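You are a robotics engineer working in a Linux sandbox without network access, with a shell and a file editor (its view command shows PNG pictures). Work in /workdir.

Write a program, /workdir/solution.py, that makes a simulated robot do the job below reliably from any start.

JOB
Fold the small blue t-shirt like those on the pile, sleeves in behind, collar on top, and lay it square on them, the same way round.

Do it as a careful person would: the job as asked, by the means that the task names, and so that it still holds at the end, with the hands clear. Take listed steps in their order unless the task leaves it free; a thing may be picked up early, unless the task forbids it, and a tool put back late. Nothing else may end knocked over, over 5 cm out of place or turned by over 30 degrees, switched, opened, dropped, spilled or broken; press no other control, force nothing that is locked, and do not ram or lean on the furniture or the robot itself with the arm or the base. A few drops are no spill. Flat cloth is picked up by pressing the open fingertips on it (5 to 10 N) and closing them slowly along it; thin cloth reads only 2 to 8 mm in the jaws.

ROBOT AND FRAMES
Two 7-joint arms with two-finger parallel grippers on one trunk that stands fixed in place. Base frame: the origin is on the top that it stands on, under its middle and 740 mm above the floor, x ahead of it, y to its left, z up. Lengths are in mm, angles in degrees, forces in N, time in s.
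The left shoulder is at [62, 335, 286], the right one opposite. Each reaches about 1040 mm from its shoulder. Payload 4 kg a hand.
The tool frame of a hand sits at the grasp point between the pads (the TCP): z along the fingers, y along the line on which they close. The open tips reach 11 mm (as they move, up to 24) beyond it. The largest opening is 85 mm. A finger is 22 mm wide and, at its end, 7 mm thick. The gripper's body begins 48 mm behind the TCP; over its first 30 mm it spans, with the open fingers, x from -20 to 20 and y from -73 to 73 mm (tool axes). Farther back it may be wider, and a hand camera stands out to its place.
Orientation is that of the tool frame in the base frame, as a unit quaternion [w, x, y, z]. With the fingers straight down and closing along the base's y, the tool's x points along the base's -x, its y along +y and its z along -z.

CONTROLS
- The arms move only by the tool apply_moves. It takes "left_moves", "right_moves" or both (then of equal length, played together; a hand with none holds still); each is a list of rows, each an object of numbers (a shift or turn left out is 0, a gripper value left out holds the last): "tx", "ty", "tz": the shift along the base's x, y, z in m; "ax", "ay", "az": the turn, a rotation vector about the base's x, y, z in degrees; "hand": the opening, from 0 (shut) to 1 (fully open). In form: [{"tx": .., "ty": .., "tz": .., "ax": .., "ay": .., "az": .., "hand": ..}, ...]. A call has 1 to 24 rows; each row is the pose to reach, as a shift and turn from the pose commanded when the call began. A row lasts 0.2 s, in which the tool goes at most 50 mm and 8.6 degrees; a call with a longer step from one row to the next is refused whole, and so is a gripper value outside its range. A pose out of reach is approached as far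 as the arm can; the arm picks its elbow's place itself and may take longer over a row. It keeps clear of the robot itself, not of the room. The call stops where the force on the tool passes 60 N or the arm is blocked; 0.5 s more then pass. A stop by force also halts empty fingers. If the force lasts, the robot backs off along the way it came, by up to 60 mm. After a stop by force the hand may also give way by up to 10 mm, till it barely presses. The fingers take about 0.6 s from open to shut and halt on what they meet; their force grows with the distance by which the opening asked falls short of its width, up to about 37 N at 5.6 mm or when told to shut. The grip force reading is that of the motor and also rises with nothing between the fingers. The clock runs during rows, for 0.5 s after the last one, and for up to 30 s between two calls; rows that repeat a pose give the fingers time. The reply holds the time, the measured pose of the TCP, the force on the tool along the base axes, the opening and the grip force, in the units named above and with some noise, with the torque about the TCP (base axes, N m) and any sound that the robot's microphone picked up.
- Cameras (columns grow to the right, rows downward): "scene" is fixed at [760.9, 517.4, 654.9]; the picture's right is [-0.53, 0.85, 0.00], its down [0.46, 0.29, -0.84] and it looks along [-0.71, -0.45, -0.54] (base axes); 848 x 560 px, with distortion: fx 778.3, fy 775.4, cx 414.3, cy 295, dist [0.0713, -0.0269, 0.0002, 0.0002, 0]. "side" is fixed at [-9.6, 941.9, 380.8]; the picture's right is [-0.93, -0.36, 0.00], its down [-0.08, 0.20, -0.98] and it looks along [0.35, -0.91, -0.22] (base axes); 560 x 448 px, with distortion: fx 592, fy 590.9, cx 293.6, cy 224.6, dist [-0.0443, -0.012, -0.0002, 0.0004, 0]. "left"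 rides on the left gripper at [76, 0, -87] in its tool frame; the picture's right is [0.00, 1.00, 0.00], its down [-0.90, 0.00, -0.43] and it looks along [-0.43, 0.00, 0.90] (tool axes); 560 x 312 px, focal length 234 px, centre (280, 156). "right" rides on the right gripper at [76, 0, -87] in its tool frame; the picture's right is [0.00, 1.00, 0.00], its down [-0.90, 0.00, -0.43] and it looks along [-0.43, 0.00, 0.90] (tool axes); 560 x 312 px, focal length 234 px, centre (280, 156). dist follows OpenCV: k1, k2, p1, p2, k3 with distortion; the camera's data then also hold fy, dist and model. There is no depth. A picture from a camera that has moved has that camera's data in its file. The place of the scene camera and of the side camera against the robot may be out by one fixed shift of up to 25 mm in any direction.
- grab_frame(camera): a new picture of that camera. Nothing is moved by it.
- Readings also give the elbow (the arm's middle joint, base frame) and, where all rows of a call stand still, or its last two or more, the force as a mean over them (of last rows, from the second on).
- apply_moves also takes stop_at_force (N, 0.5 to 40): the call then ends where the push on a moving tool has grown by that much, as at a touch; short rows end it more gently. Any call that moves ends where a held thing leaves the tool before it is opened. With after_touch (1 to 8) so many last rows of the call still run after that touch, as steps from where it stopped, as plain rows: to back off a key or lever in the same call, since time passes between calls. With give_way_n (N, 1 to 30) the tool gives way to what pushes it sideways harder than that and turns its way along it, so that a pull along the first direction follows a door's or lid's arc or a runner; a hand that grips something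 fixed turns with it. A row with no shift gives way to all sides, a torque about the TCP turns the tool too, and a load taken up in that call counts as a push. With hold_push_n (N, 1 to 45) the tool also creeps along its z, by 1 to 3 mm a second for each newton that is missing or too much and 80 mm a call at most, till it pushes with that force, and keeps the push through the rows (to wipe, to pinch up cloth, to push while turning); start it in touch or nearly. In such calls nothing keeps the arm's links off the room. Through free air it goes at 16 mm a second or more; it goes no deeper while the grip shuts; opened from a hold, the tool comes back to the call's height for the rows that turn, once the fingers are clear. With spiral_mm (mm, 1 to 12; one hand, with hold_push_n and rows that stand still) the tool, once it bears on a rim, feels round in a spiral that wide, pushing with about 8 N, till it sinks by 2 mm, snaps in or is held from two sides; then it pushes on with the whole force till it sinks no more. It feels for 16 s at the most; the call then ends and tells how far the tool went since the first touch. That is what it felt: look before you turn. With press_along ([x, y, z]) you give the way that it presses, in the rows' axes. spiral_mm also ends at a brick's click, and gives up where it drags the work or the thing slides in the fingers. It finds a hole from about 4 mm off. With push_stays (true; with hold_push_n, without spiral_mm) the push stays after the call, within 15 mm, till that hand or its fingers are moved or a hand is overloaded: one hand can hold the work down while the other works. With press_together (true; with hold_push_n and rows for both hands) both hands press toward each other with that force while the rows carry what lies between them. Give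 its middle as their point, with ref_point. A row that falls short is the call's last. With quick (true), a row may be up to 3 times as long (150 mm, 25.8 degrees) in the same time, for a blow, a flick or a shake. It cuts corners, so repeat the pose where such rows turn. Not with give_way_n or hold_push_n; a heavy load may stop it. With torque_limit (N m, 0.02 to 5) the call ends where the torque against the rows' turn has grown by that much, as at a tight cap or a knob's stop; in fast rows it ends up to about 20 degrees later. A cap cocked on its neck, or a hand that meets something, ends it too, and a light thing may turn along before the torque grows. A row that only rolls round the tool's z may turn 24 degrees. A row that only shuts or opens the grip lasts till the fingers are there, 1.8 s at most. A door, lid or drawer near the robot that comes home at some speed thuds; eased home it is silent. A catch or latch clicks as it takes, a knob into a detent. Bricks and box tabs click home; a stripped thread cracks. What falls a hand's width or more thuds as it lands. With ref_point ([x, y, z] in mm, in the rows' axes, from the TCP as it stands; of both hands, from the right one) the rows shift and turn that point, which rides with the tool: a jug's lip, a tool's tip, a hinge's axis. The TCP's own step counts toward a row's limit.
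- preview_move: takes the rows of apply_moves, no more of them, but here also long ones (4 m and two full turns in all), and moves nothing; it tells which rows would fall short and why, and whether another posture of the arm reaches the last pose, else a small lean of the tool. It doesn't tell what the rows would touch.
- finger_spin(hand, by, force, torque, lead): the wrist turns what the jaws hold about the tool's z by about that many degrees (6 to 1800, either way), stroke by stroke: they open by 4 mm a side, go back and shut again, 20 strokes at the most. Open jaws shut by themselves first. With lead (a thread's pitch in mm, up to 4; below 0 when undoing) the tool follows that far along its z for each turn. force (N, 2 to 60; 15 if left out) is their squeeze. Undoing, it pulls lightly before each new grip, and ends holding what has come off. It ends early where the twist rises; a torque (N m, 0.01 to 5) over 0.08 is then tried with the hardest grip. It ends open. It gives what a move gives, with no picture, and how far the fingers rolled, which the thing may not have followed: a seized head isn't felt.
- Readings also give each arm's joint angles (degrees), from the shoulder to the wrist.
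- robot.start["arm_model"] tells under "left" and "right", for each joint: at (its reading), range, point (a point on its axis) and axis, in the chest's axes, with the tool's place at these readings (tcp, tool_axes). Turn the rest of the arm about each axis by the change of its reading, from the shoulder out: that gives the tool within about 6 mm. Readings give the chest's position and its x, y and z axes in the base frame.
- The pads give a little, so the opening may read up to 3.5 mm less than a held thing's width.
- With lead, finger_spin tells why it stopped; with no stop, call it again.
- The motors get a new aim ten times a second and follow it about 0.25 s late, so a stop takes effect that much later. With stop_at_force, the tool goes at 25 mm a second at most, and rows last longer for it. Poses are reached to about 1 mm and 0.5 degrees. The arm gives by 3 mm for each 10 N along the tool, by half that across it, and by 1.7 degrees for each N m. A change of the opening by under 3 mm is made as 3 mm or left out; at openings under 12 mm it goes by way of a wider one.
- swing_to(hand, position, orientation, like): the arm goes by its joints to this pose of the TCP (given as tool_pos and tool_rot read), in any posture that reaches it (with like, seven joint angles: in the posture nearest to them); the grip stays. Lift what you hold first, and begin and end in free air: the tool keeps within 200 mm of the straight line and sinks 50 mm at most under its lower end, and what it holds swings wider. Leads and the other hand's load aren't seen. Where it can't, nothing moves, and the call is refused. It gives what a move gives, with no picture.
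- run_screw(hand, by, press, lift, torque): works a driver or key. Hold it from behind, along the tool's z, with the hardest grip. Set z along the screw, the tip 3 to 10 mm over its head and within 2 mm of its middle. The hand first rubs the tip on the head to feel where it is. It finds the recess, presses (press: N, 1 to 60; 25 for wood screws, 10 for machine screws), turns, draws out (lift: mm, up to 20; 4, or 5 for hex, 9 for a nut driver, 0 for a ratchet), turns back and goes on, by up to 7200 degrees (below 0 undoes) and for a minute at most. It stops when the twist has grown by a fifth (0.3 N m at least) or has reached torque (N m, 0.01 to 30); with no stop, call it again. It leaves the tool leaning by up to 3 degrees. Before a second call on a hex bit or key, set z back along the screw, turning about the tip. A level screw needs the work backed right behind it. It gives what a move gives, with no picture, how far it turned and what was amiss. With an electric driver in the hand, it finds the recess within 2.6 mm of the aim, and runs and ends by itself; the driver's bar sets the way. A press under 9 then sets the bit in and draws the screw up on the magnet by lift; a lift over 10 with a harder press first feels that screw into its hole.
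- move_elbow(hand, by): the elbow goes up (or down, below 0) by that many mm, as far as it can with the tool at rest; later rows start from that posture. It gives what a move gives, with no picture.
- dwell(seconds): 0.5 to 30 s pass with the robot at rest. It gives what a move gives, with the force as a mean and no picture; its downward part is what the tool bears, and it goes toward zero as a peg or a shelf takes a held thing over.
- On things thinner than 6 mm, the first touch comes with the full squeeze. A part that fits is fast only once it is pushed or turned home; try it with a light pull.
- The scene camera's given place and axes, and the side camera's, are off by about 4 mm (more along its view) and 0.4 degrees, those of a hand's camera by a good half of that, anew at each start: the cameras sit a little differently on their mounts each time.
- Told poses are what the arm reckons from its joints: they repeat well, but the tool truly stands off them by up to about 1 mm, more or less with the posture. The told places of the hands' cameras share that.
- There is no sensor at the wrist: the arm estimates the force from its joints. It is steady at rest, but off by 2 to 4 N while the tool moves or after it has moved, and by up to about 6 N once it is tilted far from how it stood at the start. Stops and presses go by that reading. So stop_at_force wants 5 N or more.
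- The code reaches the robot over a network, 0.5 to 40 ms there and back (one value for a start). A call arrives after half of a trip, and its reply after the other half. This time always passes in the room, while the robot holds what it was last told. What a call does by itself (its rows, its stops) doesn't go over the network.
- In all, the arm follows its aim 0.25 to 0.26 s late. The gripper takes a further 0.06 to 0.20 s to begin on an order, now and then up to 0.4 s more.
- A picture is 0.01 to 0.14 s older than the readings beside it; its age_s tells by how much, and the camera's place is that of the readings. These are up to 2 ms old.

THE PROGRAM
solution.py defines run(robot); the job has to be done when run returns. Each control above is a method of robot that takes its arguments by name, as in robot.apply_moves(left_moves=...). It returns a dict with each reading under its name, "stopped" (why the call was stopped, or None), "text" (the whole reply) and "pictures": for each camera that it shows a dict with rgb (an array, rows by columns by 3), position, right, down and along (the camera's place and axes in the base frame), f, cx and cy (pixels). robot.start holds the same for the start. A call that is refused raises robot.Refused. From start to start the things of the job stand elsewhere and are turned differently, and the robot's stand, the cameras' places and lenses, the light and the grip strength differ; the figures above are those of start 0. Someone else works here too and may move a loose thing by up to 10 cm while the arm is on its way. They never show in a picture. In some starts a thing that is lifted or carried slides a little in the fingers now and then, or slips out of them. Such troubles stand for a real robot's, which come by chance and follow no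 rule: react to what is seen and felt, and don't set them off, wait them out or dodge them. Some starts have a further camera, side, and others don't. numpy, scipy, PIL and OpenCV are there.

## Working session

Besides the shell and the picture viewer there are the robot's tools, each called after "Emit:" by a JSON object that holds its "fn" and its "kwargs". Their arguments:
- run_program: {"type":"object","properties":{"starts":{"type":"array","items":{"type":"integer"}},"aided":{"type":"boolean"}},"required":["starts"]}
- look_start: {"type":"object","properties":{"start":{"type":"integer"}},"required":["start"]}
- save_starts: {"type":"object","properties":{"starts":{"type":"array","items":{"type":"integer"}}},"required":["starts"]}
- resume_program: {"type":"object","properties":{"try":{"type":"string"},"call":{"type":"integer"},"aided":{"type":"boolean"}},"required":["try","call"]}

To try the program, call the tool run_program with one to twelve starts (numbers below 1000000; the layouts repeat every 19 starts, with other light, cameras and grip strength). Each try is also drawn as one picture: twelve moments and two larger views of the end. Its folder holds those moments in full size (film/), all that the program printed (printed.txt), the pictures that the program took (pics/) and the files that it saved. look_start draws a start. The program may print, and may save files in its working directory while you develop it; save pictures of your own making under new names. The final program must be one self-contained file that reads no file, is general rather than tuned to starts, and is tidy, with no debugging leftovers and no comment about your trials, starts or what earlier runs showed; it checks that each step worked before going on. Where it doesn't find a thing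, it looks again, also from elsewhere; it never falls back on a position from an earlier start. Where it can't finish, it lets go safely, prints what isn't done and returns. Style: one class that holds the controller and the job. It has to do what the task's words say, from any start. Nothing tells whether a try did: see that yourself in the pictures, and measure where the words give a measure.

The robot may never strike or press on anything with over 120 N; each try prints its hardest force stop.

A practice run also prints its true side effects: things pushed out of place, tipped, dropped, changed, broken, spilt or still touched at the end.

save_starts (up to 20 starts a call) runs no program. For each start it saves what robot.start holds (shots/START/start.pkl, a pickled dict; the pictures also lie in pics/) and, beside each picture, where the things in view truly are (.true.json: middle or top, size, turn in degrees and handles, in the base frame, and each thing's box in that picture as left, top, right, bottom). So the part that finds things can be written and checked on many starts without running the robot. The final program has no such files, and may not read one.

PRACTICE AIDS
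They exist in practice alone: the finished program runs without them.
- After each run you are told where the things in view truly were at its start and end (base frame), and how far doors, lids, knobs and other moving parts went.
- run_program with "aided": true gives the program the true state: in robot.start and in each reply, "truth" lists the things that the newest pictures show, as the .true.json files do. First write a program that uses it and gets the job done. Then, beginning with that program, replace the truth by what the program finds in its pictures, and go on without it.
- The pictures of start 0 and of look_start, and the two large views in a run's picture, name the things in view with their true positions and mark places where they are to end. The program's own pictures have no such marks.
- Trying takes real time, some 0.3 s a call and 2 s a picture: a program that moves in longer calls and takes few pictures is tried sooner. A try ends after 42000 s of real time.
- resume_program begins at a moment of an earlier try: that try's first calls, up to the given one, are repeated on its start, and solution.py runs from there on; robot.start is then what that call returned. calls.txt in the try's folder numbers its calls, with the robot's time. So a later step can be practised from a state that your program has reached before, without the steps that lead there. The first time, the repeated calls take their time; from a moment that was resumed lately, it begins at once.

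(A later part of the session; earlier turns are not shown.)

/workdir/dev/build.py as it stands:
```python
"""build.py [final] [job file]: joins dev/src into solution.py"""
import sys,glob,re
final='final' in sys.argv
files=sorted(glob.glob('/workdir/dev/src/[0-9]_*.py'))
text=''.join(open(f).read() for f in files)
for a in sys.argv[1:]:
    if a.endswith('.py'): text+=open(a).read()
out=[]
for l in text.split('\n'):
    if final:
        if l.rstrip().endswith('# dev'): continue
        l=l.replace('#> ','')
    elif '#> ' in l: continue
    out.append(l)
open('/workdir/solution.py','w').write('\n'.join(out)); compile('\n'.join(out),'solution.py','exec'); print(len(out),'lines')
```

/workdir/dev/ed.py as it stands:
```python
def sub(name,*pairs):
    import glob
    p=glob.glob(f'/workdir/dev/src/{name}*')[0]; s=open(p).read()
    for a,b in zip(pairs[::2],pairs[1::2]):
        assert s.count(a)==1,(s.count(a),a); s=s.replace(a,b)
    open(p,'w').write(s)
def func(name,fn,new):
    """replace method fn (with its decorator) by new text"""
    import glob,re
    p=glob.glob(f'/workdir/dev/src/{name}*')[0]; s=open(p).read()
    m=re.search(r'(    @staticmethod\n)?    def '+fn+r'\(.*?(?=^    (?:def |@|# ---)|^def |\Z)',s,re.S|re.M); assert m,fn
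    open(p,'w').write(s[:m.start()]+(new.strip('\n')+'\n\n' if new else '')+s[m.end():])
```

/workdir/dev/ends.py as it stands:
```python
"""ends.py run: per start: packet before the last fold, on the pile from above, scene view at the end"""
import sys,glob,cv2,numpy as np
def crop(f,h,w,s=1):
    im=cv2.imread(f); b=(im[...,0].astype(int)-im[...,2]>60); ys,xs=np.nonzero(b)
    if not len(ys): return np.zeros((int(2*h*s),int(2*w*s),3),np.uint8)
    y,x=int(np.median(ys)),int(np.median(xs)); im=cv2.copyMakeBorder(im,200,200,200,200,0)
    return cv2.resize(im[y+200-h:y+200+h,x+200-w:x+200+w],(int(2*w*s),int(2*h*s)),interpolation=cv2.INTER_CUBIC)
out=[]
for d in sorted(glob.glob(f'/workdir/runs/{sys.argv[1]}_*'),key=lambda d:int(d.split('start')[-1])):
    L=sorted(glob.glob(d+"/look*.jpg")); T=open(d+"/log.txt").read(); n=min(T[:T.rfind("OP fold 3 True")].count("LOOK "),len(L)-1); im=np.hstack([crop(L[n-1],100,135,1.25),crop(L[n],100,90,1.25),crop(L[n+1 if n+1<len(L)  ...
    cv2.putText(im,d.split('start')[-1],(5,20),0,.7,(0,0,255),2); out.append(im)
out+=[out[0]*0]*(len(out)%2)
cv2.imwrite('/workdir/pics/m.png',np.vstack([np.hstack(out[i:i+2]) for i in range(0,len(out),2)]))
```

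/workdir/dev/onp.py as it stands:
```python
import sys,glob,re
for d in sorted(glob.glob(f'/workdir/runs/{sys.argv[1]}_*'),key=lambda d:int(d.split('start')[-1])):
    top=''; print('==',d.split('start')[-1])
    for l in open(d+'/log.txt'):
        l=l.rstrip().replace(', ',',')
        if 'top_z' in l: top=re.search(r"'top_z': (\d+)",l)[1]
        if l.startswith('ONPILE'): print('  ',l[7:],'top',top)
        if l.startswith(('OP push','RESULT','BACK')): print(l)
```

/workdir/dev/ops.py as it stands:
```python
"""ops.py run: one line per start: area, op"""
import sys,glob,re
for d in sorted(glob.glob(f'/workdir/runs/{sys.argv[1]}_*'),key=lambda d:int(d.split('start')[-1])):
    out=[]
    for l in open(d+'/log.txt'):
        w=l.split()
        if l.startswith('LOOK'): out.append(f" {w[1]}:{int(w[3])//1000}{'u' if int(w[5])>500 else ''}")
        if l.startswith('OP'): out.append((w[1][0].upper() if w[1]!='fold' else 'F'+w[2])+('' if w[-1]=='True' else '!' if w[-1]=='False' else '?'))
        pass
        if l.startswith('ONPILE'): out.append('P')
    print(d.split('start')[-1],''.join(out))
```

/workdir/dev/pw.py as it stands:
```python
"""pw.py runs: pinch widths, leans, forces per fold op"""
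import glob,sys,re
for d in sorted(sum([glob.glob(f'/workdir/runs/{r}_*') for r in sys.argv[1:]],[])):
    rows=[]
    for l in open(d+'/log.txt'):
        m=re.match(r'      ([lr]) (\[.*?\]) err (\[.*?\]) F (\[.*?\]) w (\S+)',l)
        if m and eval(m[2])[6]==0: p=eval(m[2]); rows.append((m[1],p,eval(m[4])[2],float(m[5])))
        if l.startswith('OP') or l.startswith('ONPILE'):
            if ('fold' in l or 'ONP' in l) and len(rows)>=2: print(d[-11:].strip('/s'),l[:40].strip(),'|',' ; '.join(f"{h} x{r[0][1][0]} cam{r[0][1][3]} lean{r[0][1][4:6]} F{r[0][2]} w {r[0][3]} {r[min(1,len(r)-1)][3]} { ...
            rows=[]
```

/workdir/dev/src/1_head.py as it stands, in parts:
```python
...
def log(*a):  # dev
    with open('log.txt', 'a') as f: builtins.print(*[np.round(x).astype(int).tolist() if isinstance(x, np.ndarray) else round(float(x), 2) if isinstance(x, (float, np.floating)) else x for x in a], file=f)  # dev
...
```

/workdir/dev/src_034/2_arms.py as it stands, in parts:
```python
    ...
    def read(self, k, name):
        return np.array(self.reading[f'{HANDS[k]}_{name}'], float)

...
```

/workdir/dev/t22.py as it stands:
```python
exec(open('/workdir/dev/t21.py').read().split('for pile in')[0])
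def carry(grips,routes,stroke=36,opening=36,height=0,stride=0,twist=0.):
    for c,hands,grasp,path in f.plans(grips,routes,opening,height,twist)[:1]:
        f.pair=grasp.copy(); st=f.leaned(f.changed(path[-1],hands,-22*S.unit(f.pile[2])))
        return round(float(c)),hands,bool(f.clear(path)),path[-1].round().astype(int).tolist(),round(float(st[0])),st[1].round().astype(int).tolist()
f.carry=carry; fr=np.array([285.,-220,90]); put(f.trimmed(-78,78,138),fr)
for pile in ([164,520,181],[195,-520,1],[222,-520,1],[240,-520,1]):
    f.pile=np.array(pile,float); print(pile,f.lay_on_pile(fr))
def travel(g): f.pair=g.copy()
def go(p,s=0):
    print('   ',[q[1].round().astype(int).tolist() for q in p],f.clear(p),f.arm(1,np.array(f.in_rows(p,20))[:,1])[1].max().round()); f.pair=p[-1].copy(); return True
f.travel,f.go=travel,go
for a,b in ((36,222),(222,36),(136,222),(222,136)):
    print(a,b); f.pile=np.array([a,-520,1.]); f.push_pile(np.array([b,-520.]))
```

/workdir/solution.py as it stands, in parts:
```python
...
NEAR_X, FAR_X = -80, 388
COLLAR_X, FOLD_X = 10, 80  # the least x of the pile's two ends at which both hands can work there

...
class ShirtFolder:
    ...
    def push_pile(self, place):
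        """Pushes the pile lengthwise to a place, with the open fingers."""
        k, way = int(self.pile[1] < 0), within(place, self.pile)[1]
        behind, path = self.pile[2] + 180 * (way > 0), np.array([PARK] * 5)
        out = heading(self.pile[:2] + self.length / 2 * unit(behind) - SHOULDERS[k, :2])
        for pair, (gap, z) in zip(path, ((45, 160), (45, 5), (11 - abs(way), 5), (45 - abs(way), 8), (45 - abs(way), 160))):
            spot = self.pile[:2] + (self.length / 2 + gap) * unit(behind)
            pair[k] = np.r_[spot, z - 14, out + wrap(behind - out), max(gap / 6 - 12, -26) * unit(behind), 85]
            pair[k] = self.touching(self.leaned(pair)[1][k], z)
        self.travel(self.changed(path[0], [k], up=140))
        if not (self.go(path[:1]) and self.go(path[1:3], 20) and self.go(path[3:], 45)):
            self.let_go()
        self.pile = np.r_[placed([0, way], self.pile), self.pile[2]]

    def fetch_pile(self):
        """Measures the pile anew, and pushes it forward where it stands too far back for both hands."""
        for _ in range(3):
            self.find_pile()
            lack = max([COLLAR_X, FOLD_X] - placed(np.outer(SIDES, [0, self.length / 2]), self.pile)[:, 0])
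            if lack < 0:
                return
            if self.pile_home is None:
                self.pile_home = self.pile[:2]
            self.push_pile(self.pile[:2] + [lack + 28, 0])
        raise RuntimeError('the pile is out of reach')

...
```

```bash
cd /workdir/runs; awk '/OP fold 2 True/{p=1} p' 034_start78/log.txt | grep -v "truth\|gaps\|lying\|^      l" | cut -c1-150 | sed -n '8,30p'; echo ...; grep -v "truth\|gaps\|lying\|^      l" 034_start78/log.txt | tail -22 | cut -c1-150; cat /workdir/dev/kin.py | head -30
```

```text
  [568.3] rows elbow real 6035 
      r [225, -130, 310, 0, 16, 0, 85] err [0, -1, 0, 0] F [1, 0, 0] w 85.2 q [34, -14, -25, 114, 8, 71, -61] el [-24, -395, 693]
  [575.5] rows swing real 6053 
      r [225, -130, 310, 0, 16, 0, 85] err [0, -1, 0, 0] F [1, 0, 0] w 85.2 q [34, -14, -25, 114, 8, 71, -61] el [-24, -395, 693]
  [576.2] rows 1 real 6054 
      r [225, -130, 310, 0, 16, 0, 85] err [0, -1, 0, 0] F [1, 0, 0] w 85.2 q [34, -14, -25, 114, 8, 71, -61] el [-24, -395, 693]
LOOK 16 area 51368 motif 1512 clock 576.2
  [582.5] rows swing real 6071 
      r [225, -130, 310, 0, 16, 0, 85] err [0, -1, 0, 0] F [1, 0, 0] w 85.2 q [34, -14, -25, 114, 8, 71, -61] el [-24, -395, 693]
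   swing refused 1 [38, -461, 330, 0, 16, 0, 85] "])
Refused: it found no way there; nothing moved
  [583.8] rows 3 real 6076 
      r [132, -296, 320, 0, -4, -20, 85] err [0, 0, 0, 0] F [1, 2, 2] w 85.2 q [36, -20, -13, 118, 6, 98, -48] el [-52, -418, 682]
  [585.2] rows 1 real 6079 
      r [116, -323, 322, 0, -2, 2, 85] err [0, 0, 0, 0] F [2, 2, 2] w 85.2 q [31, -38, 9, 121, 2, 97, -23] el [-157, -466, 620]
  [587.2] rows 1 real 6084 
      r [100, -351, 323, 0, -1, 23, 85] err [0, 0, -1, 0] F [1, 0, 2] w 85.2 q [14, -40, 37, 121, 0, 100, 14] el [-198, -401, 611]
  [590.3] rows elbow real 6091 
      r [100, -351, 323, 0, -1, 23, 85] err [0, 0, 0, 0] F [0, 1, 0] w 85.2 q [-55, -22, 11, 120, -5, 103, 65] el [-33, -206, 677]
  [592.3] rows 3 real 6096 
      r [54, -434, 328, 0, 11, 15, 85] err [-1, 0, 0, 0] F [2, 2, 0] w 85.2 q [-82, -16, 19, 114, -3, 99, 100] el [39, -215, 690]
  [593.0] rows 1 real 6098 
      r [38, -461, 330, 0, 16, 0, 85] err [0, 0, 0, 0] F [2, 4, 0] w 85.2 q [-84, -24, 27, 116, -5, 91, 108] el [38, -164, 672]
...

  [818.5] rows 2 real 7800 
      r [299, -508, 288, 3, -4, 0, 85] err [0, 0, 0, 0] F [0, 3, 1] w 85.2 q [-13, 2, 22, 104, 2, 78, 37] el [74, -339, 706]
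  [819.5] rows 2 real 7804 
      r [299, -508, 148, 3, -4, 0, 85] err [0, 0, 1, 0] F [0, 1, 1] w 85.2 q [-16, 13, 22, 121, -2, 50, 41] el [149, -361, 696]
  [823.1] rows 15 real 7814 
      r [161, -515, -3, 3, -28, -1, 85] err [0, 0, 2, 0] F [3, 1, 0] w 85.2 q [-14, 43, 28, 133, -1, 29, 42] el [339, -407, 591]
  [825.4] rows 5 real 7821 
      r [195, -513, 151, 3, -22, -1, 85] err [0, 0, 0, 0] F [1, 0, 0] w 85.2 q [-5, 16, 35, 125, 8, 59, 39] el [176, -347, 690]
  [831.3] rows swing real 7838 
      r [38, -460, 330, 0, 16, 0, 85] err [0, 0, 0, 0] F [1, 1, -2] w 85.2 q [-123, -20, 5, 115, -11, 94, 128] el [132, -210, 683]
  [832.1] rows 1 real 7841 
      r [37, -460, 330, 0, 16, 0, 85] err [0, 1, 0, 0] F [0, 1, 1] w 85.2 q [-123, -20, 5, 115, -11, 94, 128] el [132, -210, 683]
  [833.2] rows 2 real 7844 
      r [37, -580, 330, 0, 16, 0, 85] err [0, 0, -1, 0] F [-1, 3, 1] w 85.2 q [-119, -4, -4, 104, -14, 87, 117] el [71, -299, 705]
BACK [45, -523] [32, -520]
  [838.8] rows swing real 7857 
      r [37, -580, 330, 0, 16, 0, 85] err [0, 0, -1, 0] F [0, 3, 1] w 85.2 q [-119, -4, -4, 105, -15, 87, 117] el [72, -298, 705]
  [849.0] rows swing real 7880 
      r [225, -130, 310, 0, 16, 0, 85] err [0, 0, 0, 0] F [2, 1, 1] w 85.2 q [59, -13, -8, 115, 13, 72, -70] el [16, -413, 696]
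  [849.7] rows 1 real 7882 
      r [225, -130, 310, 0, 16, 0, 85] err [0, 0, 1, 0] F [2, 1, -2] w 85.2 q [59, -13, -8, 115, 14, 72, -70] el [15, -416, 695]
"""rough emulation of the Cartesian controller, for checking paths offline"""
import numpy as np, cv2, pickle
LO=np.array([-175,-126,-175,2,-175,-117,-175.]); HI=np.array([175,126,175,145,175,117,175.])
def track(b,h,q,p,R):
    q=np.array(q,float)
    for _ in range(60):
        pts,axes,t,Q=b.chain(h,q)
        e=np.r_[(p-t)/300,cv2.Rodrigues(R@Q.T)[0].ravel()]
        if np.linalg.norm(e)<5e-4: break
        J=np.c_[np.cross(axes,t-pts)/300,axes].T
        for k in range(2):
            d=J.T@np.linalg.solve(J@J.T+1e-3*np.eye(6),e)
            J[:,((q>=HI)&(d>0))|((q<=LO)&(d<0))]=0
        q=np.clip(q+np.degrees(d*min(1,.1/abs(d).max())),LO,HI)
    return q,np.linalg.norm(e)*300
```

```bash
cd /workdir/dev; cat > e3.py <<'EOF'
from ed import *
sub('1',"COLLAR_X, FOLD_X = 10, 80","COLLAR_X, FOLD_X = 10, 72")
sub('7',"lack + 28","lack + 25","((45, 160), (45, 5), (11 - abs(way), 5), (45 - abs(way), 8), (45 - abs(way), 160))","((38, 160), (38, 5), (11 - abs(way), 5), (38 - abs(way), 8), (38 - abs(way), 160))")
EOF
python3 e3.py; python3 build.py; sed -i 's/222/211/g' t22.py; timeout 500 python3 t22.py | cut -c1-200; tail -5 ../solution.py; python3 -m pyflakes ../solution.py 2>&1 | head
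```

```text
1128 lines
[164, 520, 181] (18, [1, 0], True, [[240, 591, 70, 91, 0, -3, 0], [243, 452, 74, 91, -6, 21, 0]], 0, [[262, 591, 70, 91, 0, -3, 0], [265, 452, 74, 91, -6, 21, 0]])
[195, -520, 1] (6, [0, 1], True, [[121, -452, 75, -88, -19, -20, 0], [124, -591, 71, -88, 0, 5, 0]], 0, [[99, -452, 75, -88, -24, -20, 0], [102, -591, 71, -88, 0, 5, 0]])
[211, -520, 1] (6, [0, 1], True, [[137, -452, 75, -88, -17, -20, 0], [140, -591, 71, -88, 0, 5, 0]], 0, [[115, -452, 75, -88, -22, -20, 0], [118, -591, 71, -88, 0, 5, 0]])
[240, -520, 1] (6, [0, 1], True, [[166, -452, 74, -88, -9, -20, 0], [169, -591, 70, -88, 0, 3, 0]], 0, [[144, -452, 74, -88, -14, -20, 0], [147, -591, 70, -88, 0, 3, 0]])
36 211
    [[-116, -523, 148, -179, 6, 0, 85]] True 0.0
    [[-116, -523, -7, -179, 6, 0, 85], [85, -519, 2, -179, 31, 5, 85]] True 0.0
    [[58, -520, 1, -179, 31, 0, 85], [58, -520, 152, -179, 26, 0, 85]] True 0.0
211 36
    [[363, -517, 148, 1, -6, 0, 85]] True 0.0
    [[363, -517, -7, 1, -6, 0, 85], [162, -521, -3, 1, -26, 0, 85]] True 0.0
    [[189, -520, 0, 1, -26, 0, 85], [189, -520, 152, 1, -26, 0, 85]] True 0.0
136 211
    [[-16, -523, 148, -179, 6, 0, 85]] True 0.0
    [[-16, -523, -2, -179, 11, 5, 85], [85, -521, 1, -179, 28, 5, 85]] True 0.0
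    [[59, -521, 3, -179, 23, 5, 85], [59, -521, 150, -179, 18, 0, 85]] True 0.0
211 136
    [[363, -517, 148, 1, -6, 0, 85]] True 0.0
    [[363, -517, -7, 1, -6, 0, 85], [262, -519, -4, 1, -23, 0, 85]] True 0.0
    [[288, -519, -2, 1, -18, 0, 85], [288, -519, 150, 1, -18, 0, 85]] True 0.0
        self.attempt(lambda: self.travel(VIEW))


def run(robot):
    ShirtFolder(robot).work()
python3.13: No module named pyflakes
```

Emit:
{"fn": "run_program", "kwargs": {"starts": [88,89,90,91,92,93,94,97,100,109,116,119], "aided": true}}

```text
start 88: the program ran to its end; ended at 1536 s after 746 calls; force stops 0; side effects: none; picture: runs/035_start88/film.png
truly, at the start (base frame, mm): small blue t-shirt middle [249.0, 219.0, 26.0], its own corners (two of the hem, then the upper outer ends) [[231.0, 225.0, 1.0], [267.0, 169.0, 1.0], [291.0, 134.0, 5.0], [180.0, 289.0, 1.0]], the middle of its top edge [254.0, 104.0, 1.0], 24% lying open; folded old t-shirt middle [164.0, 520.0, 31.0], turned 91.0 degrees; folded old t-shirt middle [165.0, 528.0, 10.0], turned 89.0 degrees
truly, at the end (base frame, mm): small blue t-shirt middle [189.0, 521.0, 56.0], its own corners (two of the hem, then the upper outer ends) [[234.0, 464.0, 66.0], [232.0, 576.0, 69.0], [116.0, 551.0, 60.0], [120.0, 528.0, 43.0]], the middle of its top edge [57.0, 516.0, 45.0], 27% lying open
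The fold did not come out neatly: beginning again.
The fold did not come out neatly: beginning again.

start 89: the program ran to its end; ended at 399 s after 204 calls; force stops 0; side effects: none; picture: runs/035_start89/film.png
truly, at the start (base frame, mm): small blue t-shirt middle [167.0, 165.0, 26.0], its own corners (two of the hem, then the upper outer ends) [[148.0, 168.0, 1.0], [193.0, 119.0, 1.0], [222.0, 88.0, 5.0], [87.0, 224.0, 1.0]], the middle of its top edge [190.0, 53.0, 1.0], 24% lying open; folded old t-shirt middle [164.0, 520.0, 31.0], turned 91.0 degrees; folded old t-shirt middle [165.0, 528.0, 10.0], turned 89.0 degrees
truly, at the end (base frame, mm): small blue t-shirt middle [185.0, 517.0, 58.0], its own corners (two of the hem, then the upper outer ends) [[234.0, 471.0, 69.0], [215.0, 551.0, 63.0], [149.0, 479.0, 43.0], [114.0, 531.0, 52.0]], the middle of its top edge [51.0, 526.0, 43.0], 30% lying open

start 90: the program ran to its end; ended at 1139 s after 574 calls; force stops 0; side effects: none; picture: runs/035_start90/film.png
truly, at the start (base frame, mm): small blue t-shirt middle [144.0, -153.0, 26.0], its own corners (two of the hem, then the upper outer ends) [[159.0, -165.0, 1.0], [142.0, -100.0, 1.0], [130.0, -59.0, 5.0], [188.0, -242.0, 1.0]], the middle of its top edge [174.0, -42.0, 1.0], 24% lying open; folded old t-shirt middle [136.0, -520.0, 31.0], turned -89.0 degrees; folded old t-shirt middle [135.0, -528.0, 10.0], turned -91.0 degrees
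truly, at the end (base frame, mm): small blue t-shirt middle [111.0, -529.0, 57.0], its own corners (two of the hem, then the upper outer ends) [[57.0, -484.0, 70.0], [106.0, -608.0, 61.0], [182.0, -543.0, 57.0], [200.0, -541.0, 52.0]], the middle of its top edge [247.0, -504.0, 43.0], 29% lying open
The fold did not come out neatly: beginning again.

start 91: the program ran to its end; ended at 640 s after 312 calls; force stops 0; side effects: none; picture: runs/035_start91/film.png
truly, at the start (base frame, mm): small blue t-shirt middle [139.0, 140.0, 26.0], its own corners (two of the hem, then the upper outer ends) [[121.0, 146.0, 1.0], [157.0, 89.0, 1.0], [180.0, 54.0, 5.0], [71.0, 211.0, 1.0]], the middle of its top edge [143.0, 25.0, 1.0], 24% lying open; folded old t-shirt middle [164.0, 520.0, 31.0], turned 91.0 degrees; folded old t-shirt middle [165.0, 528.0, 10.0], turned 89.0 degrees
truly, at the end (base frame, mm): small blue t-shirt middle [191.0, 523.0, 58.0], its own corners (two of the hem, then the upper outer ends) [[228.0, 475.0, 62.0], [226.0, 567.0, 58.0], [134.0, 519.0, 43.0], [126.0, 526.0, 58.0]], the middle of its top edge [51.0, 525.0, 43.0], 29% lying open

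start 92: the program ran to its end; ended at 563 s after 287 calls; force stops 0; side effects: none; picture: runs/035_start92/film.png
truly, at the start (base frame, mm): small blue t-shirt middle [300.0, 199.0, 26.0], its own corners (two of the hem, then the upper outer ends) [[283.0, 206.0, 1.0], [313.0, 147.0, 1.0], [332.0, 109.0, 5.0], [239.0, 276.0, 1.0]], the middle of its top edge [293.0, 84.0, 1.0], 24% lying open; folded old t-shirt middle [214.0, 520.0, 31.0], turned 91.0 degrees; folded old t-shirt middle [214.0, 528.0, 10.0], turned 89.0 degrees
truly, at the end (base frame, mm): small blue t-shirt middle [248.0, 527.0, 57.0], its own corners (two of the hem, then the upper outer ends) [[263.0, 471.0, 65.0], [271.0, 594.0, 59.0], [185.0, 548.0, 59.0], [171.0, 528.0, 53.0]], the middle of its top edge [115.0, 534.0, 43.0], 28% lying open

start 93: the program ran to its end; ended at 396 s after 197 calls; force stops 0; side effects: none; picture: runs/035_start93/film.png
truly, at the start (base frame, mm): small blue t-shirt middle [254.0, 179.0, 26.0], its own corners (two of the hem, then the upper outer ends) [[236.0, 184.0, 1.0], [273.0, 129.0, 1.0], [297.0, 94.0, 5.0], [184.0, 249.0, 1.0]], the middle of its top edge [260.0, 64.0, 1.0], 24% lying open; folded old t-shirt middle [164.0, 520.0, 31.0], turned 91.0 degrees; folded old t-shirt middle [165.0, 528.0, 10.0], turned 89.0 degrees
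truly, at the end (base frame, mm): small blue t-shirt middle [200.0, 528.0, 57.0], its own corners (two of the hem, then the upper outer ends) [[261.0, 495.0, 66.0], [261.0, 595.0, 63.0], [141.0, 602.0, 53.0], [134.0, 566.0, 52.0]], the middle of its top edge [65.0, 529.0, 43.0], 27% lying open

start 94: the program ran to its end; ended at 399 s after 191 calls; force stops 0; side effects: none; picture: runs/035_start94/film.png
truly, at the start (base frame, mm): small blue t-shirt middle [255.0, 110.0, 26.0], its own corners (two of the hem, then the upper outer ends) [[240.0, 122.0, 1.0], [252.0, 56.0, 1.0], [260.0, 15.0, 5.0], [218.0, 201.0, 1.0]], the middle of its top edge [215.0, 2.0, 1.0], 24% lying open; folded old t-shirt middle [164.0, 520.0, 31.0], turned 91.0 degrees; folded old t-shirt middle [165.0, 528.0, 10.0], turned 89.0 degrees
truly, at the end (base frame, mm): small blue t-shirt middle [199.0, 519.0, 57.0], its own corners (two of the hem, then the upper outer ends) [[240.0, 477.0, 69.0], [231.0, 544.0, 56.0], [117.0, 553.0, 43.0], [148.0, 525.0, 43.0]], the middle of its top edge [49.0, 498.0, 44.0], 30% lying open

start 97: the program ran to its end; ended at 1653 s after 809 calls; force stops 0; side effects: none; picture: runs/035_start97/film.png
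truly, at the start (base frame, mm): small blue t-shirt middle [-19.0, -183.0, 26.0], its own corners (two of the hem, then the upper outer ends) [[0.0, -183.0, 1.0], [-53.0, -142.0, 1.0], [-87.0, -117.0, 5.0], [70.0, -226.0, 1.0]], the middle of its top edge [-63.0, -77.0, 1.0], 24% lying open
truly, at the end (base frame, mm): small blue t-shirt middle [7.0, -543.0, 58.0], its own corners (two of the hem, then the upper outer ends) [[-47.0, -505.0, 72.0], [-25.0, -566.0, 72.0], [45.0, -588.0, 61.0], [91.0, -555.0, 57.0]], the middle of its top edge [145.0, -517.0, 43.0], 26% lying open
The fold did not come out neatly: beginning again.
The fold did not come out neatly: beginning again.
The fold did not come out neatly: beginning again.

start 100: the program ran to its end; ended at 880 s after 431 calls; force stops 0; side effects: none; picture: runs/035_start100/film.png
truly, at the start (base frame, mm): small blue t-shirt middle [124.0, -164.0, 26.0], its own corners (two of the hem, then the upper outer ends) [[139.0, -176.0, 1.0], [122.0, -111.0, 1.0], [110.0, -70.0, 5.0], [168.0, -253.0, 1.0]], the middle of its top edge [154.0, -54.0, 1.0], 24% lying open; folded old t-shirt middle [136.0, -520.0, 31.0], turned -89.0 degrees; folded old t-shirt middle [135.0, -528.0, 10.0], turned -91.0 degrees
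truly, at the end (base frame, mm): small blue t-shirt middle [107.0, -514.0, 57.0], its own corners (two of the hem, then the upper outer ends) [[58.0, -475.0, 71.0], [85.0, -589.0, 66.0], [169.0, -545.0, 56.0], [192.0, -511.0, 46.0]], the middle of its top edge [240.0, -488.0, 43.0], 28% lying open
The fold did not come out neatly: beginning again.

start 109: the program ran to its end; ended at 1772 s after 851 calls; force stops 0; side effects: none; picture: runs/035_start109/film.png
truly, at the start (base frame, mm): small blue t-shirt middle [144.0, -153.0, 26.0], its own corners (two of the hem, then the upper outer ends) [[159.0, -165.0, 1.0], [142.0, -100.0, 1.0], [130.0, -60.0, 5.0], [188.0, -242.0, 1.0]], the middle of its top edge [174.0, -42.0, 1.0], 24% lying open; folded old t-shirt middle [136.0, -520.0, 31.0], turned -89.0 degrees; folded old t-shirt middle [135.0, -528.0, 10.0], turned -91.0 degrees
truly, at the end (base frame, mm): small blue t-shirt middle [106.0, -513.0, 57.0], its own corners (two of the hem, then the upper outer ends) [[78.0, -460.0, 68.0], [95.0, -604.0, 63.0], [186.0, -550.0, 63.0], [199.0, -514.0, 49.0]], the middle of its top edge [236.0, -493.0, 43.0], 28% lying open
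The fold did not come out neatly: beginning again.
The fold did not come out neatly: beginning again.
The fold did not come out neatly: beginning again.

start 116: the program ran to its end; ended at 350 s after 167 calls; force stops 0; side effects: none; picture: runs/035_start116/film.png
truly, at the start (base frame, mm): small blue t-shirt middle [-19.0, -183.0, 26.0], its own corners (two of the hem, then the upper outer ends) [[0.0, -183.0, 1.0], [-53.0, -142.0, 1.0], [-87.0, -117.0, 5.0], [70.0, -226.0, 1.0]], the middle of its top edge [-63.0, -77.0, 1.0], 24% lying open
truly, at the end (base frame, mm): small blue t-shirt middle [20.0, -532.0, 57.0], its own corners (two of the hem, then the upper outer ends) [[6.0, -486.0, 54.0], [4.0, -611.0, 63.0], [116.0, -551.0, 61.0], [104.0, -518.0, 43.0]], the middle of its top edge [156.0, -506.0, 43.0], 29% lying open

start 119: the program ran to its end; ended at 1084 s after 533 calls; force stops 0; side effects: none; picture: runs/035_start119/film.png
truly, at the start (base frame, mm): small blue t-shirt middle [124.0, -164.0, 26.0], its own corners (two of the hem, then the upper outer ends) [[139.0, -176.0, 1.0], [122.0, -111.0, 1.0], [110.0, -70.0, 5.0], [168.0, -253.0, 1.0]], the middle of its top edge [154.0, -54.0, 1.0], 24% lying open; folded old t-shirt middle [136.0, -520.0, 31.0], turned -89.0 degrees; folded old t-shirt middle [135.0, -528.0, 10.0], turned -91.0 degrees
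truly, at the end (base frame, mm): small blue t-shirt middle [105.0, -528.0, 56.0], its own corners (two of the hem, then the upper outer ends) [[53.0, -504.0, 64.0], [63.0, -634.0, 69.0], [176.0, -560.0, 68.0], [186.0, -532.0, 43.0]], the middle of its top edge [237.0, -499.0, 44.0], 29% lying open
The fold did not come out neatly: beginning again.
```

```bash
cd /workdir/dev; python3 onp.py 035 | cut -c1-150; python3 pw.py 035 | grep "fold 3" | cut -c5-160; python3 ops.py 035 | cut -c1-600; for d in /workdir/runs/035_*; do echo $d $(grep -h " real " $d/log.txt | tail -1); done
```

```text
== 88
RESULT laid True 17
   [8,4] -0.65 size [13,4] beyond [19,4,-6,0] misfit [-14,11] motif [-7,-40] thick 45 [77,77] top 97
   [7,0] -0.5 size [11,9] beyond [15,3,-4,6] misfit [-15,9] motif [-7,-34] thick 36 [68,68] top 93
RESULT laid True 30
   [8,-8] -0.1 size [53,-10] beyond [35,-15,18,5] misfit [-16,17] motif [-2,-40] thick 43 [76,73] top 96
   [6,-10] -0.68 size [53,-2] beyond [31,-12,22,10] misfit [-18,21] motif [-2,-35] thick 38 [70,68] top 91
RESULT laid True 41
   [1,5] -1.35 size [3,-2] beyond [4,3,-1,-5] misfit [-13,2] motif [6,-36] thick 45 [75,77] top 86
   [-1,4] -1.69 size [4,3] beyond [4,4,0,-1] misfit [-13,4] motif [5,-35] thick 36 [69,70] top 84
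== 89
RESULT laid True 11
   [-3,7] 0.2 size [4,-3] beyond [-2,4,7,-7] misfit [-9,5] motif [18,-38] thick 54 [87,88] top 96
   [-2,3] -0.72 size [6,8] beyond [-1,5,7,3] misfit [-13,6] motif [16,-33] thick 48 [80,81] top 90
== 90
RESULT laid True 16
   [6,-6] -4.18 size [30,14] beyond [15,0,16,14] misfit [-8,17] motif [22,-43] thick 36 [72,68] top 91
   [5,-7] -3.99 size [32,18] beyond [15,0,18,18] misfit [-9,16] motif [21,-40] thick 31 [66,66] top 86
RESULT laid True 28
   [6,-2] 0.17 size [7,6] beyond [5,1,2,5] misfit [-11,7] motif [9,-39] thick 37 [74,76] top 92
   [6,-3] 0.05 size [5,9] beyond [6,1,-1,7] misfit [-13,5] motif [7,-36] thick 34 [74,70] top 86
BACK [135,-525] [134,-522]
== 91
RESULT laid True 18
   [4,9] -1.38 size [8,-3] beyond [8,7,1,-10] misfit [-10,7] motif [9,-40] thick 52 [85,82] top 102
   [2,5] -1.02 size [10,3] beyond [8,7,1,-4] misfit [-9,7] motif [7,-35] thick 39 [72,73] top 92
== 92
RESULT laid True 17
   [8,1] -0.89 size [7,-6] beyond [7,-3,-1,-2] misfit [-14,9] motif [16,-39] thick 34 [73,68] top 96
   [7,-2] -1.43 size [8,1] beyond [7,-2,1,3] misfit [-13,9] motif [17,-34] thick 34 [70,69] top 90
== 93
RESULT laid True 11
   [7,-5] -1.66 size [0,-2] beyond [5,-6,-5,4] misfit [-18,3] motif [2,-38] thick 45 [79,77] top 88
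   [6,-6] -1.8 size [1,1] beyond [5,-6,-4,7] misfit [-17,4] motif [1,-36] thick 40 [73,73] top 83
== 94
RESULT laid True 10
   [-7,2] -1.08 size [8,2] beyond [-2,2,10,0] misfit [-9,8] motif [-2,-42] thick 46 [81,79] top 97
   [-7,-2] -0.54 size [8,10] beyond [-2,4,10,7] misfit [-5,12] motif [-3,-36] thick 43 [79,75] top 88
== 97
RESULT laid False 6
RESULT laid True 16
   [-5,-7] -0.54 size [2,11] beyond [-1,-5,3,17] misfit [-14,11] motif [4,-36] thick 35 [67,70] top 99
   [-6,-7] -0.8 size [0,15] beyond [-2,-4,2,19] misfit [-13,13] motif [3,-33] thick 28 [60,62] top 91
RESULT laid False 34
RESULT laid True 44
   [4,-5] 0.79 size [-16,11] beyond [-6,-1,-10,12] misfit [-17,7] motif [17,-36] thick 35 [77,73] top 95
   [4,-6] 0.61 size [-17,12] beyond [-5,-1,-12,13] misfit [-16,8] motif [16,-33] thick 28 [73,69] top 89
BACK [32,-537] [32,-522]
== 100
RESULT laid True 9
   [2,3] 4.91 size [16,11] beyond [16,8,0,3] misfit [-13,7] motif [-6,-36] thick 37 [74,72] top 94
   [2,2] 5.24 size [14,14] beyond [14,8,0,6] misfit [-15,9] motif [-8,-34] thick 31 [70,68] top 88
RESULT laid True 22
   [-3,-4] 1.24 size [-2,6] beyond [-5,-3,3,8] misfit [-12,4] motif [6,-35] thick 37 [71,69] top 95
   [-5,-6] 1.11 size [-1,9] beyond [-4,-2,4,11] misfit [-15,5] motif [6,-33] thick 34 [65,66] top 90
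BACK [131,-508] [134,-521]
== 109
RESULT laid False 10
RESULT laid False 19
RESULT laid True 30
   [13,5] -3.99 size [7,10] beyond [15,10,-8,0] misfit [-16,6] motif [-1,-43] thick 53 [84,81] top 98
   [12,3] -4.21 size [8,15] beyond [15,10,-8,5] misfit [-16,8] motif [-6,-37] thick 46 [72,73] top 91
RESULT laid True 51
   [-5,-5] 2.65 size [9,5] beyond [3,-4,6,8] misfit [-13,6] motif [6,-33] thick 38 [75,73] top 91
   [-6,-6] 2.61 size [8,5] beyond [1,-4,6,9] misfit [-14,5] motif [5,-29] thick 34 [68,67] top 88
BACK [125,-507] [132,-519]
== 116
RESULT laid True 7
   [3,3] 1.5 size [3,12] beyond [5,8,-2,4] misfit [-9,8] motif [4,-36] thick 41 [77,76] top 96
   [2,3] 0.98 size [2,13] beyond [2,9,0,4] misfit [-12,8] motif [2,-35] thick 32 [68,64] top 89
BACK [43,-530] [34,-523]
== 119
RESULT laid False 23
RESULT laid True 31
   [4,-5] -0.21 size [9,8] beyond [9,-2,0,10] misfit [-11,5] motif [-6,-43] thick 45 [73,72] top 85
   [1,-5] 0.14 size [7,7] beyond [7,-1,0,9] misfit [-11,5] motif [-5,-39] thick 36 [65,60] top 82
BACK [123,-522] [130,-521]
tart100 OP fold 3 True | l x205 cam11 lean[6, 1] F14 w 12.9 9.0 8.2 ; r x346 cam7 lean[-12, -1] F14 w 10.9 10.9 10.1
tart100 OP fold 3 True | l x223 cam10 lean[6, 1] F10 w 20.7 10.1 9.4 ; r x364 cam6 lean[-12, -1] F12 w 14.0 11.3 10.5
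tart109 OP fold 3 True | l x220 cam0 lean[9, 0] F9 w 5.5 5.5 5.2 ; r x351 cam0 lean[-12, 0] F8 w 6.8 6.8 6.5
tart109 OP fold 3 True | l x205 cam14 lean[9, 2] F17 w 10.0 9.6 7.9 ; r x340 cam10 lean[-12, -2] F11 w 10.8 10.3 9.6
tart116 OP fold 3 True | l x220 cam-5 lean[9, -1] F14 w 8.8 7.7 7.3 ; r x350 cam-5 lean[-12, 1] F14 w 15.2 10.3 9.9
tart119 OP fold 3 True | l x208 cam-2 lean[9, 0] F15 w 12.3 9.5 8.4 ; r x345 cam-6 lean[-12, 1] F12 w 9.5 8.7 8.7
start88 OP fold 3 True | l x352 cam-7 lean[-15, 2] F10 w 10.8 9.4 9.1 ; r x214 cam5 lean[6, 0] F16 w 13.6 9.4 8.0
start88 OP fold 3 True | l x335 cam-6 lean[-12, 1] F15 w 14.0 13.6 12.9 ; r x199 cam-2 lean[9, 0] F18 w 11.5 8.4 6.3
start88 OP fold 3 True | l x351 cam-3 lean[-12, 1] F9 w 11.2 11.2 10.1 ; r x214 cam1 lean[9, 0] F16 w 17.1 10.5 8.8
start89 OP fold 3 True | l x337 cam14 lean[-15, -4] F5 w 4.7 4.7 4.7 ; r x214 cam2 lean[6, 0] F15 w 20.2 3.6 3.6
start90 OP fold 3 True | l x209 cam15 lean[9, 2] F12 w 7.1 6.8 6.0 ; r x344 cam11 lean[-12, -2] F12 w 10.4 10.0 9.2
start90 OP fold 3 True | l x217 cam11 lean[9, 2] F11 w 8.3 8.3 7.7 ; r x354 cam7 lean[-12, -1] F13 w 11.2 11.2 10.9
start91 OP fold 3 True | l x348 cam-1 lean[-12, 0] F10 w 7.6 7.2 7.2 ; r x212 cam3 lean[9, 0] F10 w 6.4 6.4 5.6
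start92 OP fold 3 True | l x335 cam14 lean[-15, -4] F12 w 13.3 12.4 11.6 ; r x197 cam14 lean[3, 1] F18 w 9.5 9.2 8.0
start93 OP fold 3 True | l x328 cam16 lean[-14, -4] F9 w 8.8 8.8 8.3 ; r x191 cam20 lean[0, 0] F22 w 12.5 10.9 9.6
start94 OP fold 3 True | l x379 cam-4 lean[-9, 1] F7 w 8.8 8.4 7.6 ; r x245 cam-8 lean[12, -2] F7 w 8.0 7.6 6.4
start97 OP fold 3 True | l x223 cam1 lean[9, 0] F15 w 10.8 9.9 9.2 ; r x359 cam-3 lean[-12, 1] F7 w 9.9 9.9 9.2
start97 OP fold 3 False | l x204 cam15 lean[6, 2] F14 w 9.9 9.9 9.2 ; r x336 cam15 lean[-14, -4] F9 w 11.3 11.3 10.3
start97 OP fold 3 True | l x216 cam9 lean[9, 1] F14 w 11.5 8.5 7.6 ; r x345 cam5 lean[-15, -1] F10 w 12.9 9.9 9.2
88  1:35T 2:56E 3:97uE 4:104uE 5:103uE 6:111uE 7:110uE 8:107uE 9:106uT 10:73uE 11:97H 12:116uS 13:136uH 14:137uF0 15:103uF1 16:69uF2 17:50uF3 18:38uP 19:40uP 20:52u 21:40uT 22:39E 23:60T 24:44T 25:59E 26:82uE 27:94H 28:110uE 29:115uH 30:128uF0 31:94uF1 32:70uF2 33:53uF3 34:38uP 35:40uP 36:51u 37:40uT 38:40uE 39:65T 40:59E 41:78E 42:103uE 43:124uH 44:136uF0 45:101uF1 46:69uF2 47:50uF3 48:39uP 49:39uP
89  1:35T 2:56E 3:102uE! 4:104uE 5:107uE 6:108uE 7:126uS 8:137uF0 9:96uF1 10:69uF2 11:51uF3 12:40uP 13:41uP
90  1:36T 2:52E 3:47T 4:59E! 5:46T 6:65T 7:66E 8:126S 9:119uE 10:131uS 11:124uE 12:125uS 13:132uF0 14:99uF1 15:70uF2 16:53uF3 17:45uP 18:45uP 19:56u 20:46uT 21:43uE 22:67uT 23:84uE 24:98E 25:119uE 26:121uH 27:134uS 28:136uF0 29:98uF1 30:71uF2 31:51uF3 32:41uP 33:41uP
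91  1:36T 2:55E 3:106H 4:120S 5:113uH 6:133uS 7:127uE 8:129uS 9:125uE 10:118uE 11:117uT 12:65uE 13:92uE 14:125uH 15:137uF0 16:98uF1 17:69uF2 18:50uF3 19:40uP 20:41uP
92  1:36T 2:50T 3:61E! 4:62T 5:65E 6:78E 7:118uS 8:123uE 9:127uS 10:127uE 11:134uS 12:124uE 13:132uS 14:136uF0 15:99uF1 16:71uF2 17:49uF3 18:38uP 19:40uP
93  1:35T 2:60E 3:110uE 4:111uS 5:108uS 6:133uH 7:134uS 8:138uF0 9:103uF1 10:69uF2 11:50uF3 12:39uP 13:39uP
94  1:35T 2:66E 3:106H 4:117S 5:106uE 6:123uS 7:136uF0 8:102uF1 9:68uF2 10:51uF3 11:42uP 12:44uP
97  1:36T 2:54E 3:117H 4:100uE 5:133uS 6:133uF0 7:94u 8:95uE 9:105uE 10:107uE 11:111uE 12:82uE 13:86uE 14:138uF0 15:100uF1 16:71uF2 17:51uF3 18:40uP 19:41uP 20:53u 21:41uT 22:42E 23:65T 24:41T 25:60E 26:62T 27:63E 28:114uS 29:120uE 30:106E 31:93E 32:125uS 33:132uH 34:133uS 35:137uF0 36:102uF1 37:69uF2 38:49uF3! 39:38 40:38 41:26T 42:29T! 43:29T 44:51E 45:123H 46:132uS 47:137uF0 48:95uF1 49:69uF2 50:48uF3 51:37uP 52:37uP
100  1:37T 2:54uE 3:72T 4:53E 5:131uS 6:137uF0 7:102uF1 8:70uF2 9:51uF3 10:41uP 11:41uP 12:55u 13:41uT 14:48T 15:69E 16:62T 17:54E 18:98H 19:105E 20:115uH 21:140uS 22:142uF0 23:104uF1 24:71uF2 25:51uF3 26:40uP 27:41uP
109  1:36T 2:49E 3:77H 4:112uE 5:111uE 6:117uS 7:123uH 8:136uH 9:137uS 10:136uF0 11:95 12:96E 13:90H 14:65T 15:72E 16:100S 17:101uH 18:127uS 19:129uH 20:136uF0 21:95u 22:96uE 23:100uE 24:82uE 25:101H 26:106uE 27:105uS 28:119uH 29:133uF0 30:98uF1 31:65uF2 32:49uF3 33:40uP 34:41uP 35:52u 36:41uT 37:43E 38:66T 39:51E 40:100uE 41:101uE 42:120uE 43:120uE 44:116uE 45:114uT 46:62T 47:58E 48:64T 49:66E 50:120uS 51:126uE 52:132uS 53:131uF0 54:100uF1 55:70uF2 56:50uF3 57:39uP 58:39uP
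116  1:36T 2:55E 3:109uH 4:134uF0 5:101uF1 6:68uF2 7:50uF3 8:42uP 9:42uP
119  1:35T 2:57T 3:67E 4:114H 5:111S 6:105H 7:92T 8:62uE 9:85E 10:94H 11:95H 12:93H 13:83T 14:53E 15:82H 16:91uE 17:95uE 18:101uS 19:129uH 20:127uS 21:131uF0 22:100uF1 23:68uF2 24:55u 25:55uT! 26:55uE 27:85uE 28:126uH 29:136uF0 30:102uF1 31:68uF2 32:51uF3 33:40uP 34:41uP
/workdir/runs/035_start100 [880.4] rows 1 real 5075
/workdir/runs/035_start109 [1772.1] rows 1 real 9421
/workdir/runs/035_start116 [350.2] rows 1 real 2467
/workdir/runs/035_start119 [1084.2] rows 1 real 6021
/workdir/runs/035_start88 [1535.7] rows 1 real 8343
/workdir/runs/035_start89 [398.7] rows 1 real 2846
/workdir/runs/035_start90 [1138.6] rows 1 real 5661
/workdir/runs/035_start91 [640.2] rows 1 real 4111
/workdir/runs/035_start92 [563.1] rows 1 real 3984
/workdir/runs/035_start93 [395.5] rows 1 real 3341
/workdir/runs/035_start94 [399.2] rows 1 real 3397
/workdir/runs/035_start97 [1652.8] rows 1 real 8435
```

```bash
cd /workdir/dev; cat > piles.py <<'EOF'
"""piles.py run: per attempt: packet before last fold and the last look on the pile"""
import sys,glob,cv2,numpy as np,re
exec(open('/workdir/dev/ends.py').read().split('out=[]')[0])
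out=[]
for d in sorted(glob.glob(f'/workdir/runs/{sys.argv[1]}_*'),key=lambda d:int(d.split('start')[-1])):
    L=sorted(glob.glob(d+"/look*.jpg")); T=open(d+"/log.txt").read()
    for m in re.finditer("OP fold 3 True",T):
        n=T[:m.start()].count("LOOK "); rest=T[m.end():].split('\nOP')[0]; k=n+(rest.count('ONPILE')>1)
        im=np.hstack([crop(L[n-1],95,125,1.1),crop(L[k],95,88,1.1)]); cv2.putText(im,d.split('start')[-1]+(' ok' if '\nOP' not in T[m.end():] else ' redo'),(5,20),0,.7,(0,0,255),2); out.append(im)
out+=[out[0]*0]*(-len(out)%4)
cv2.imwrite('/workdir/pics/m.png',np.vstack([np.hstack(out[i:i+4]) for i in range(0,len(out),4)]))
EOF
python3 piles.py 035
```

```text
(no output)
```

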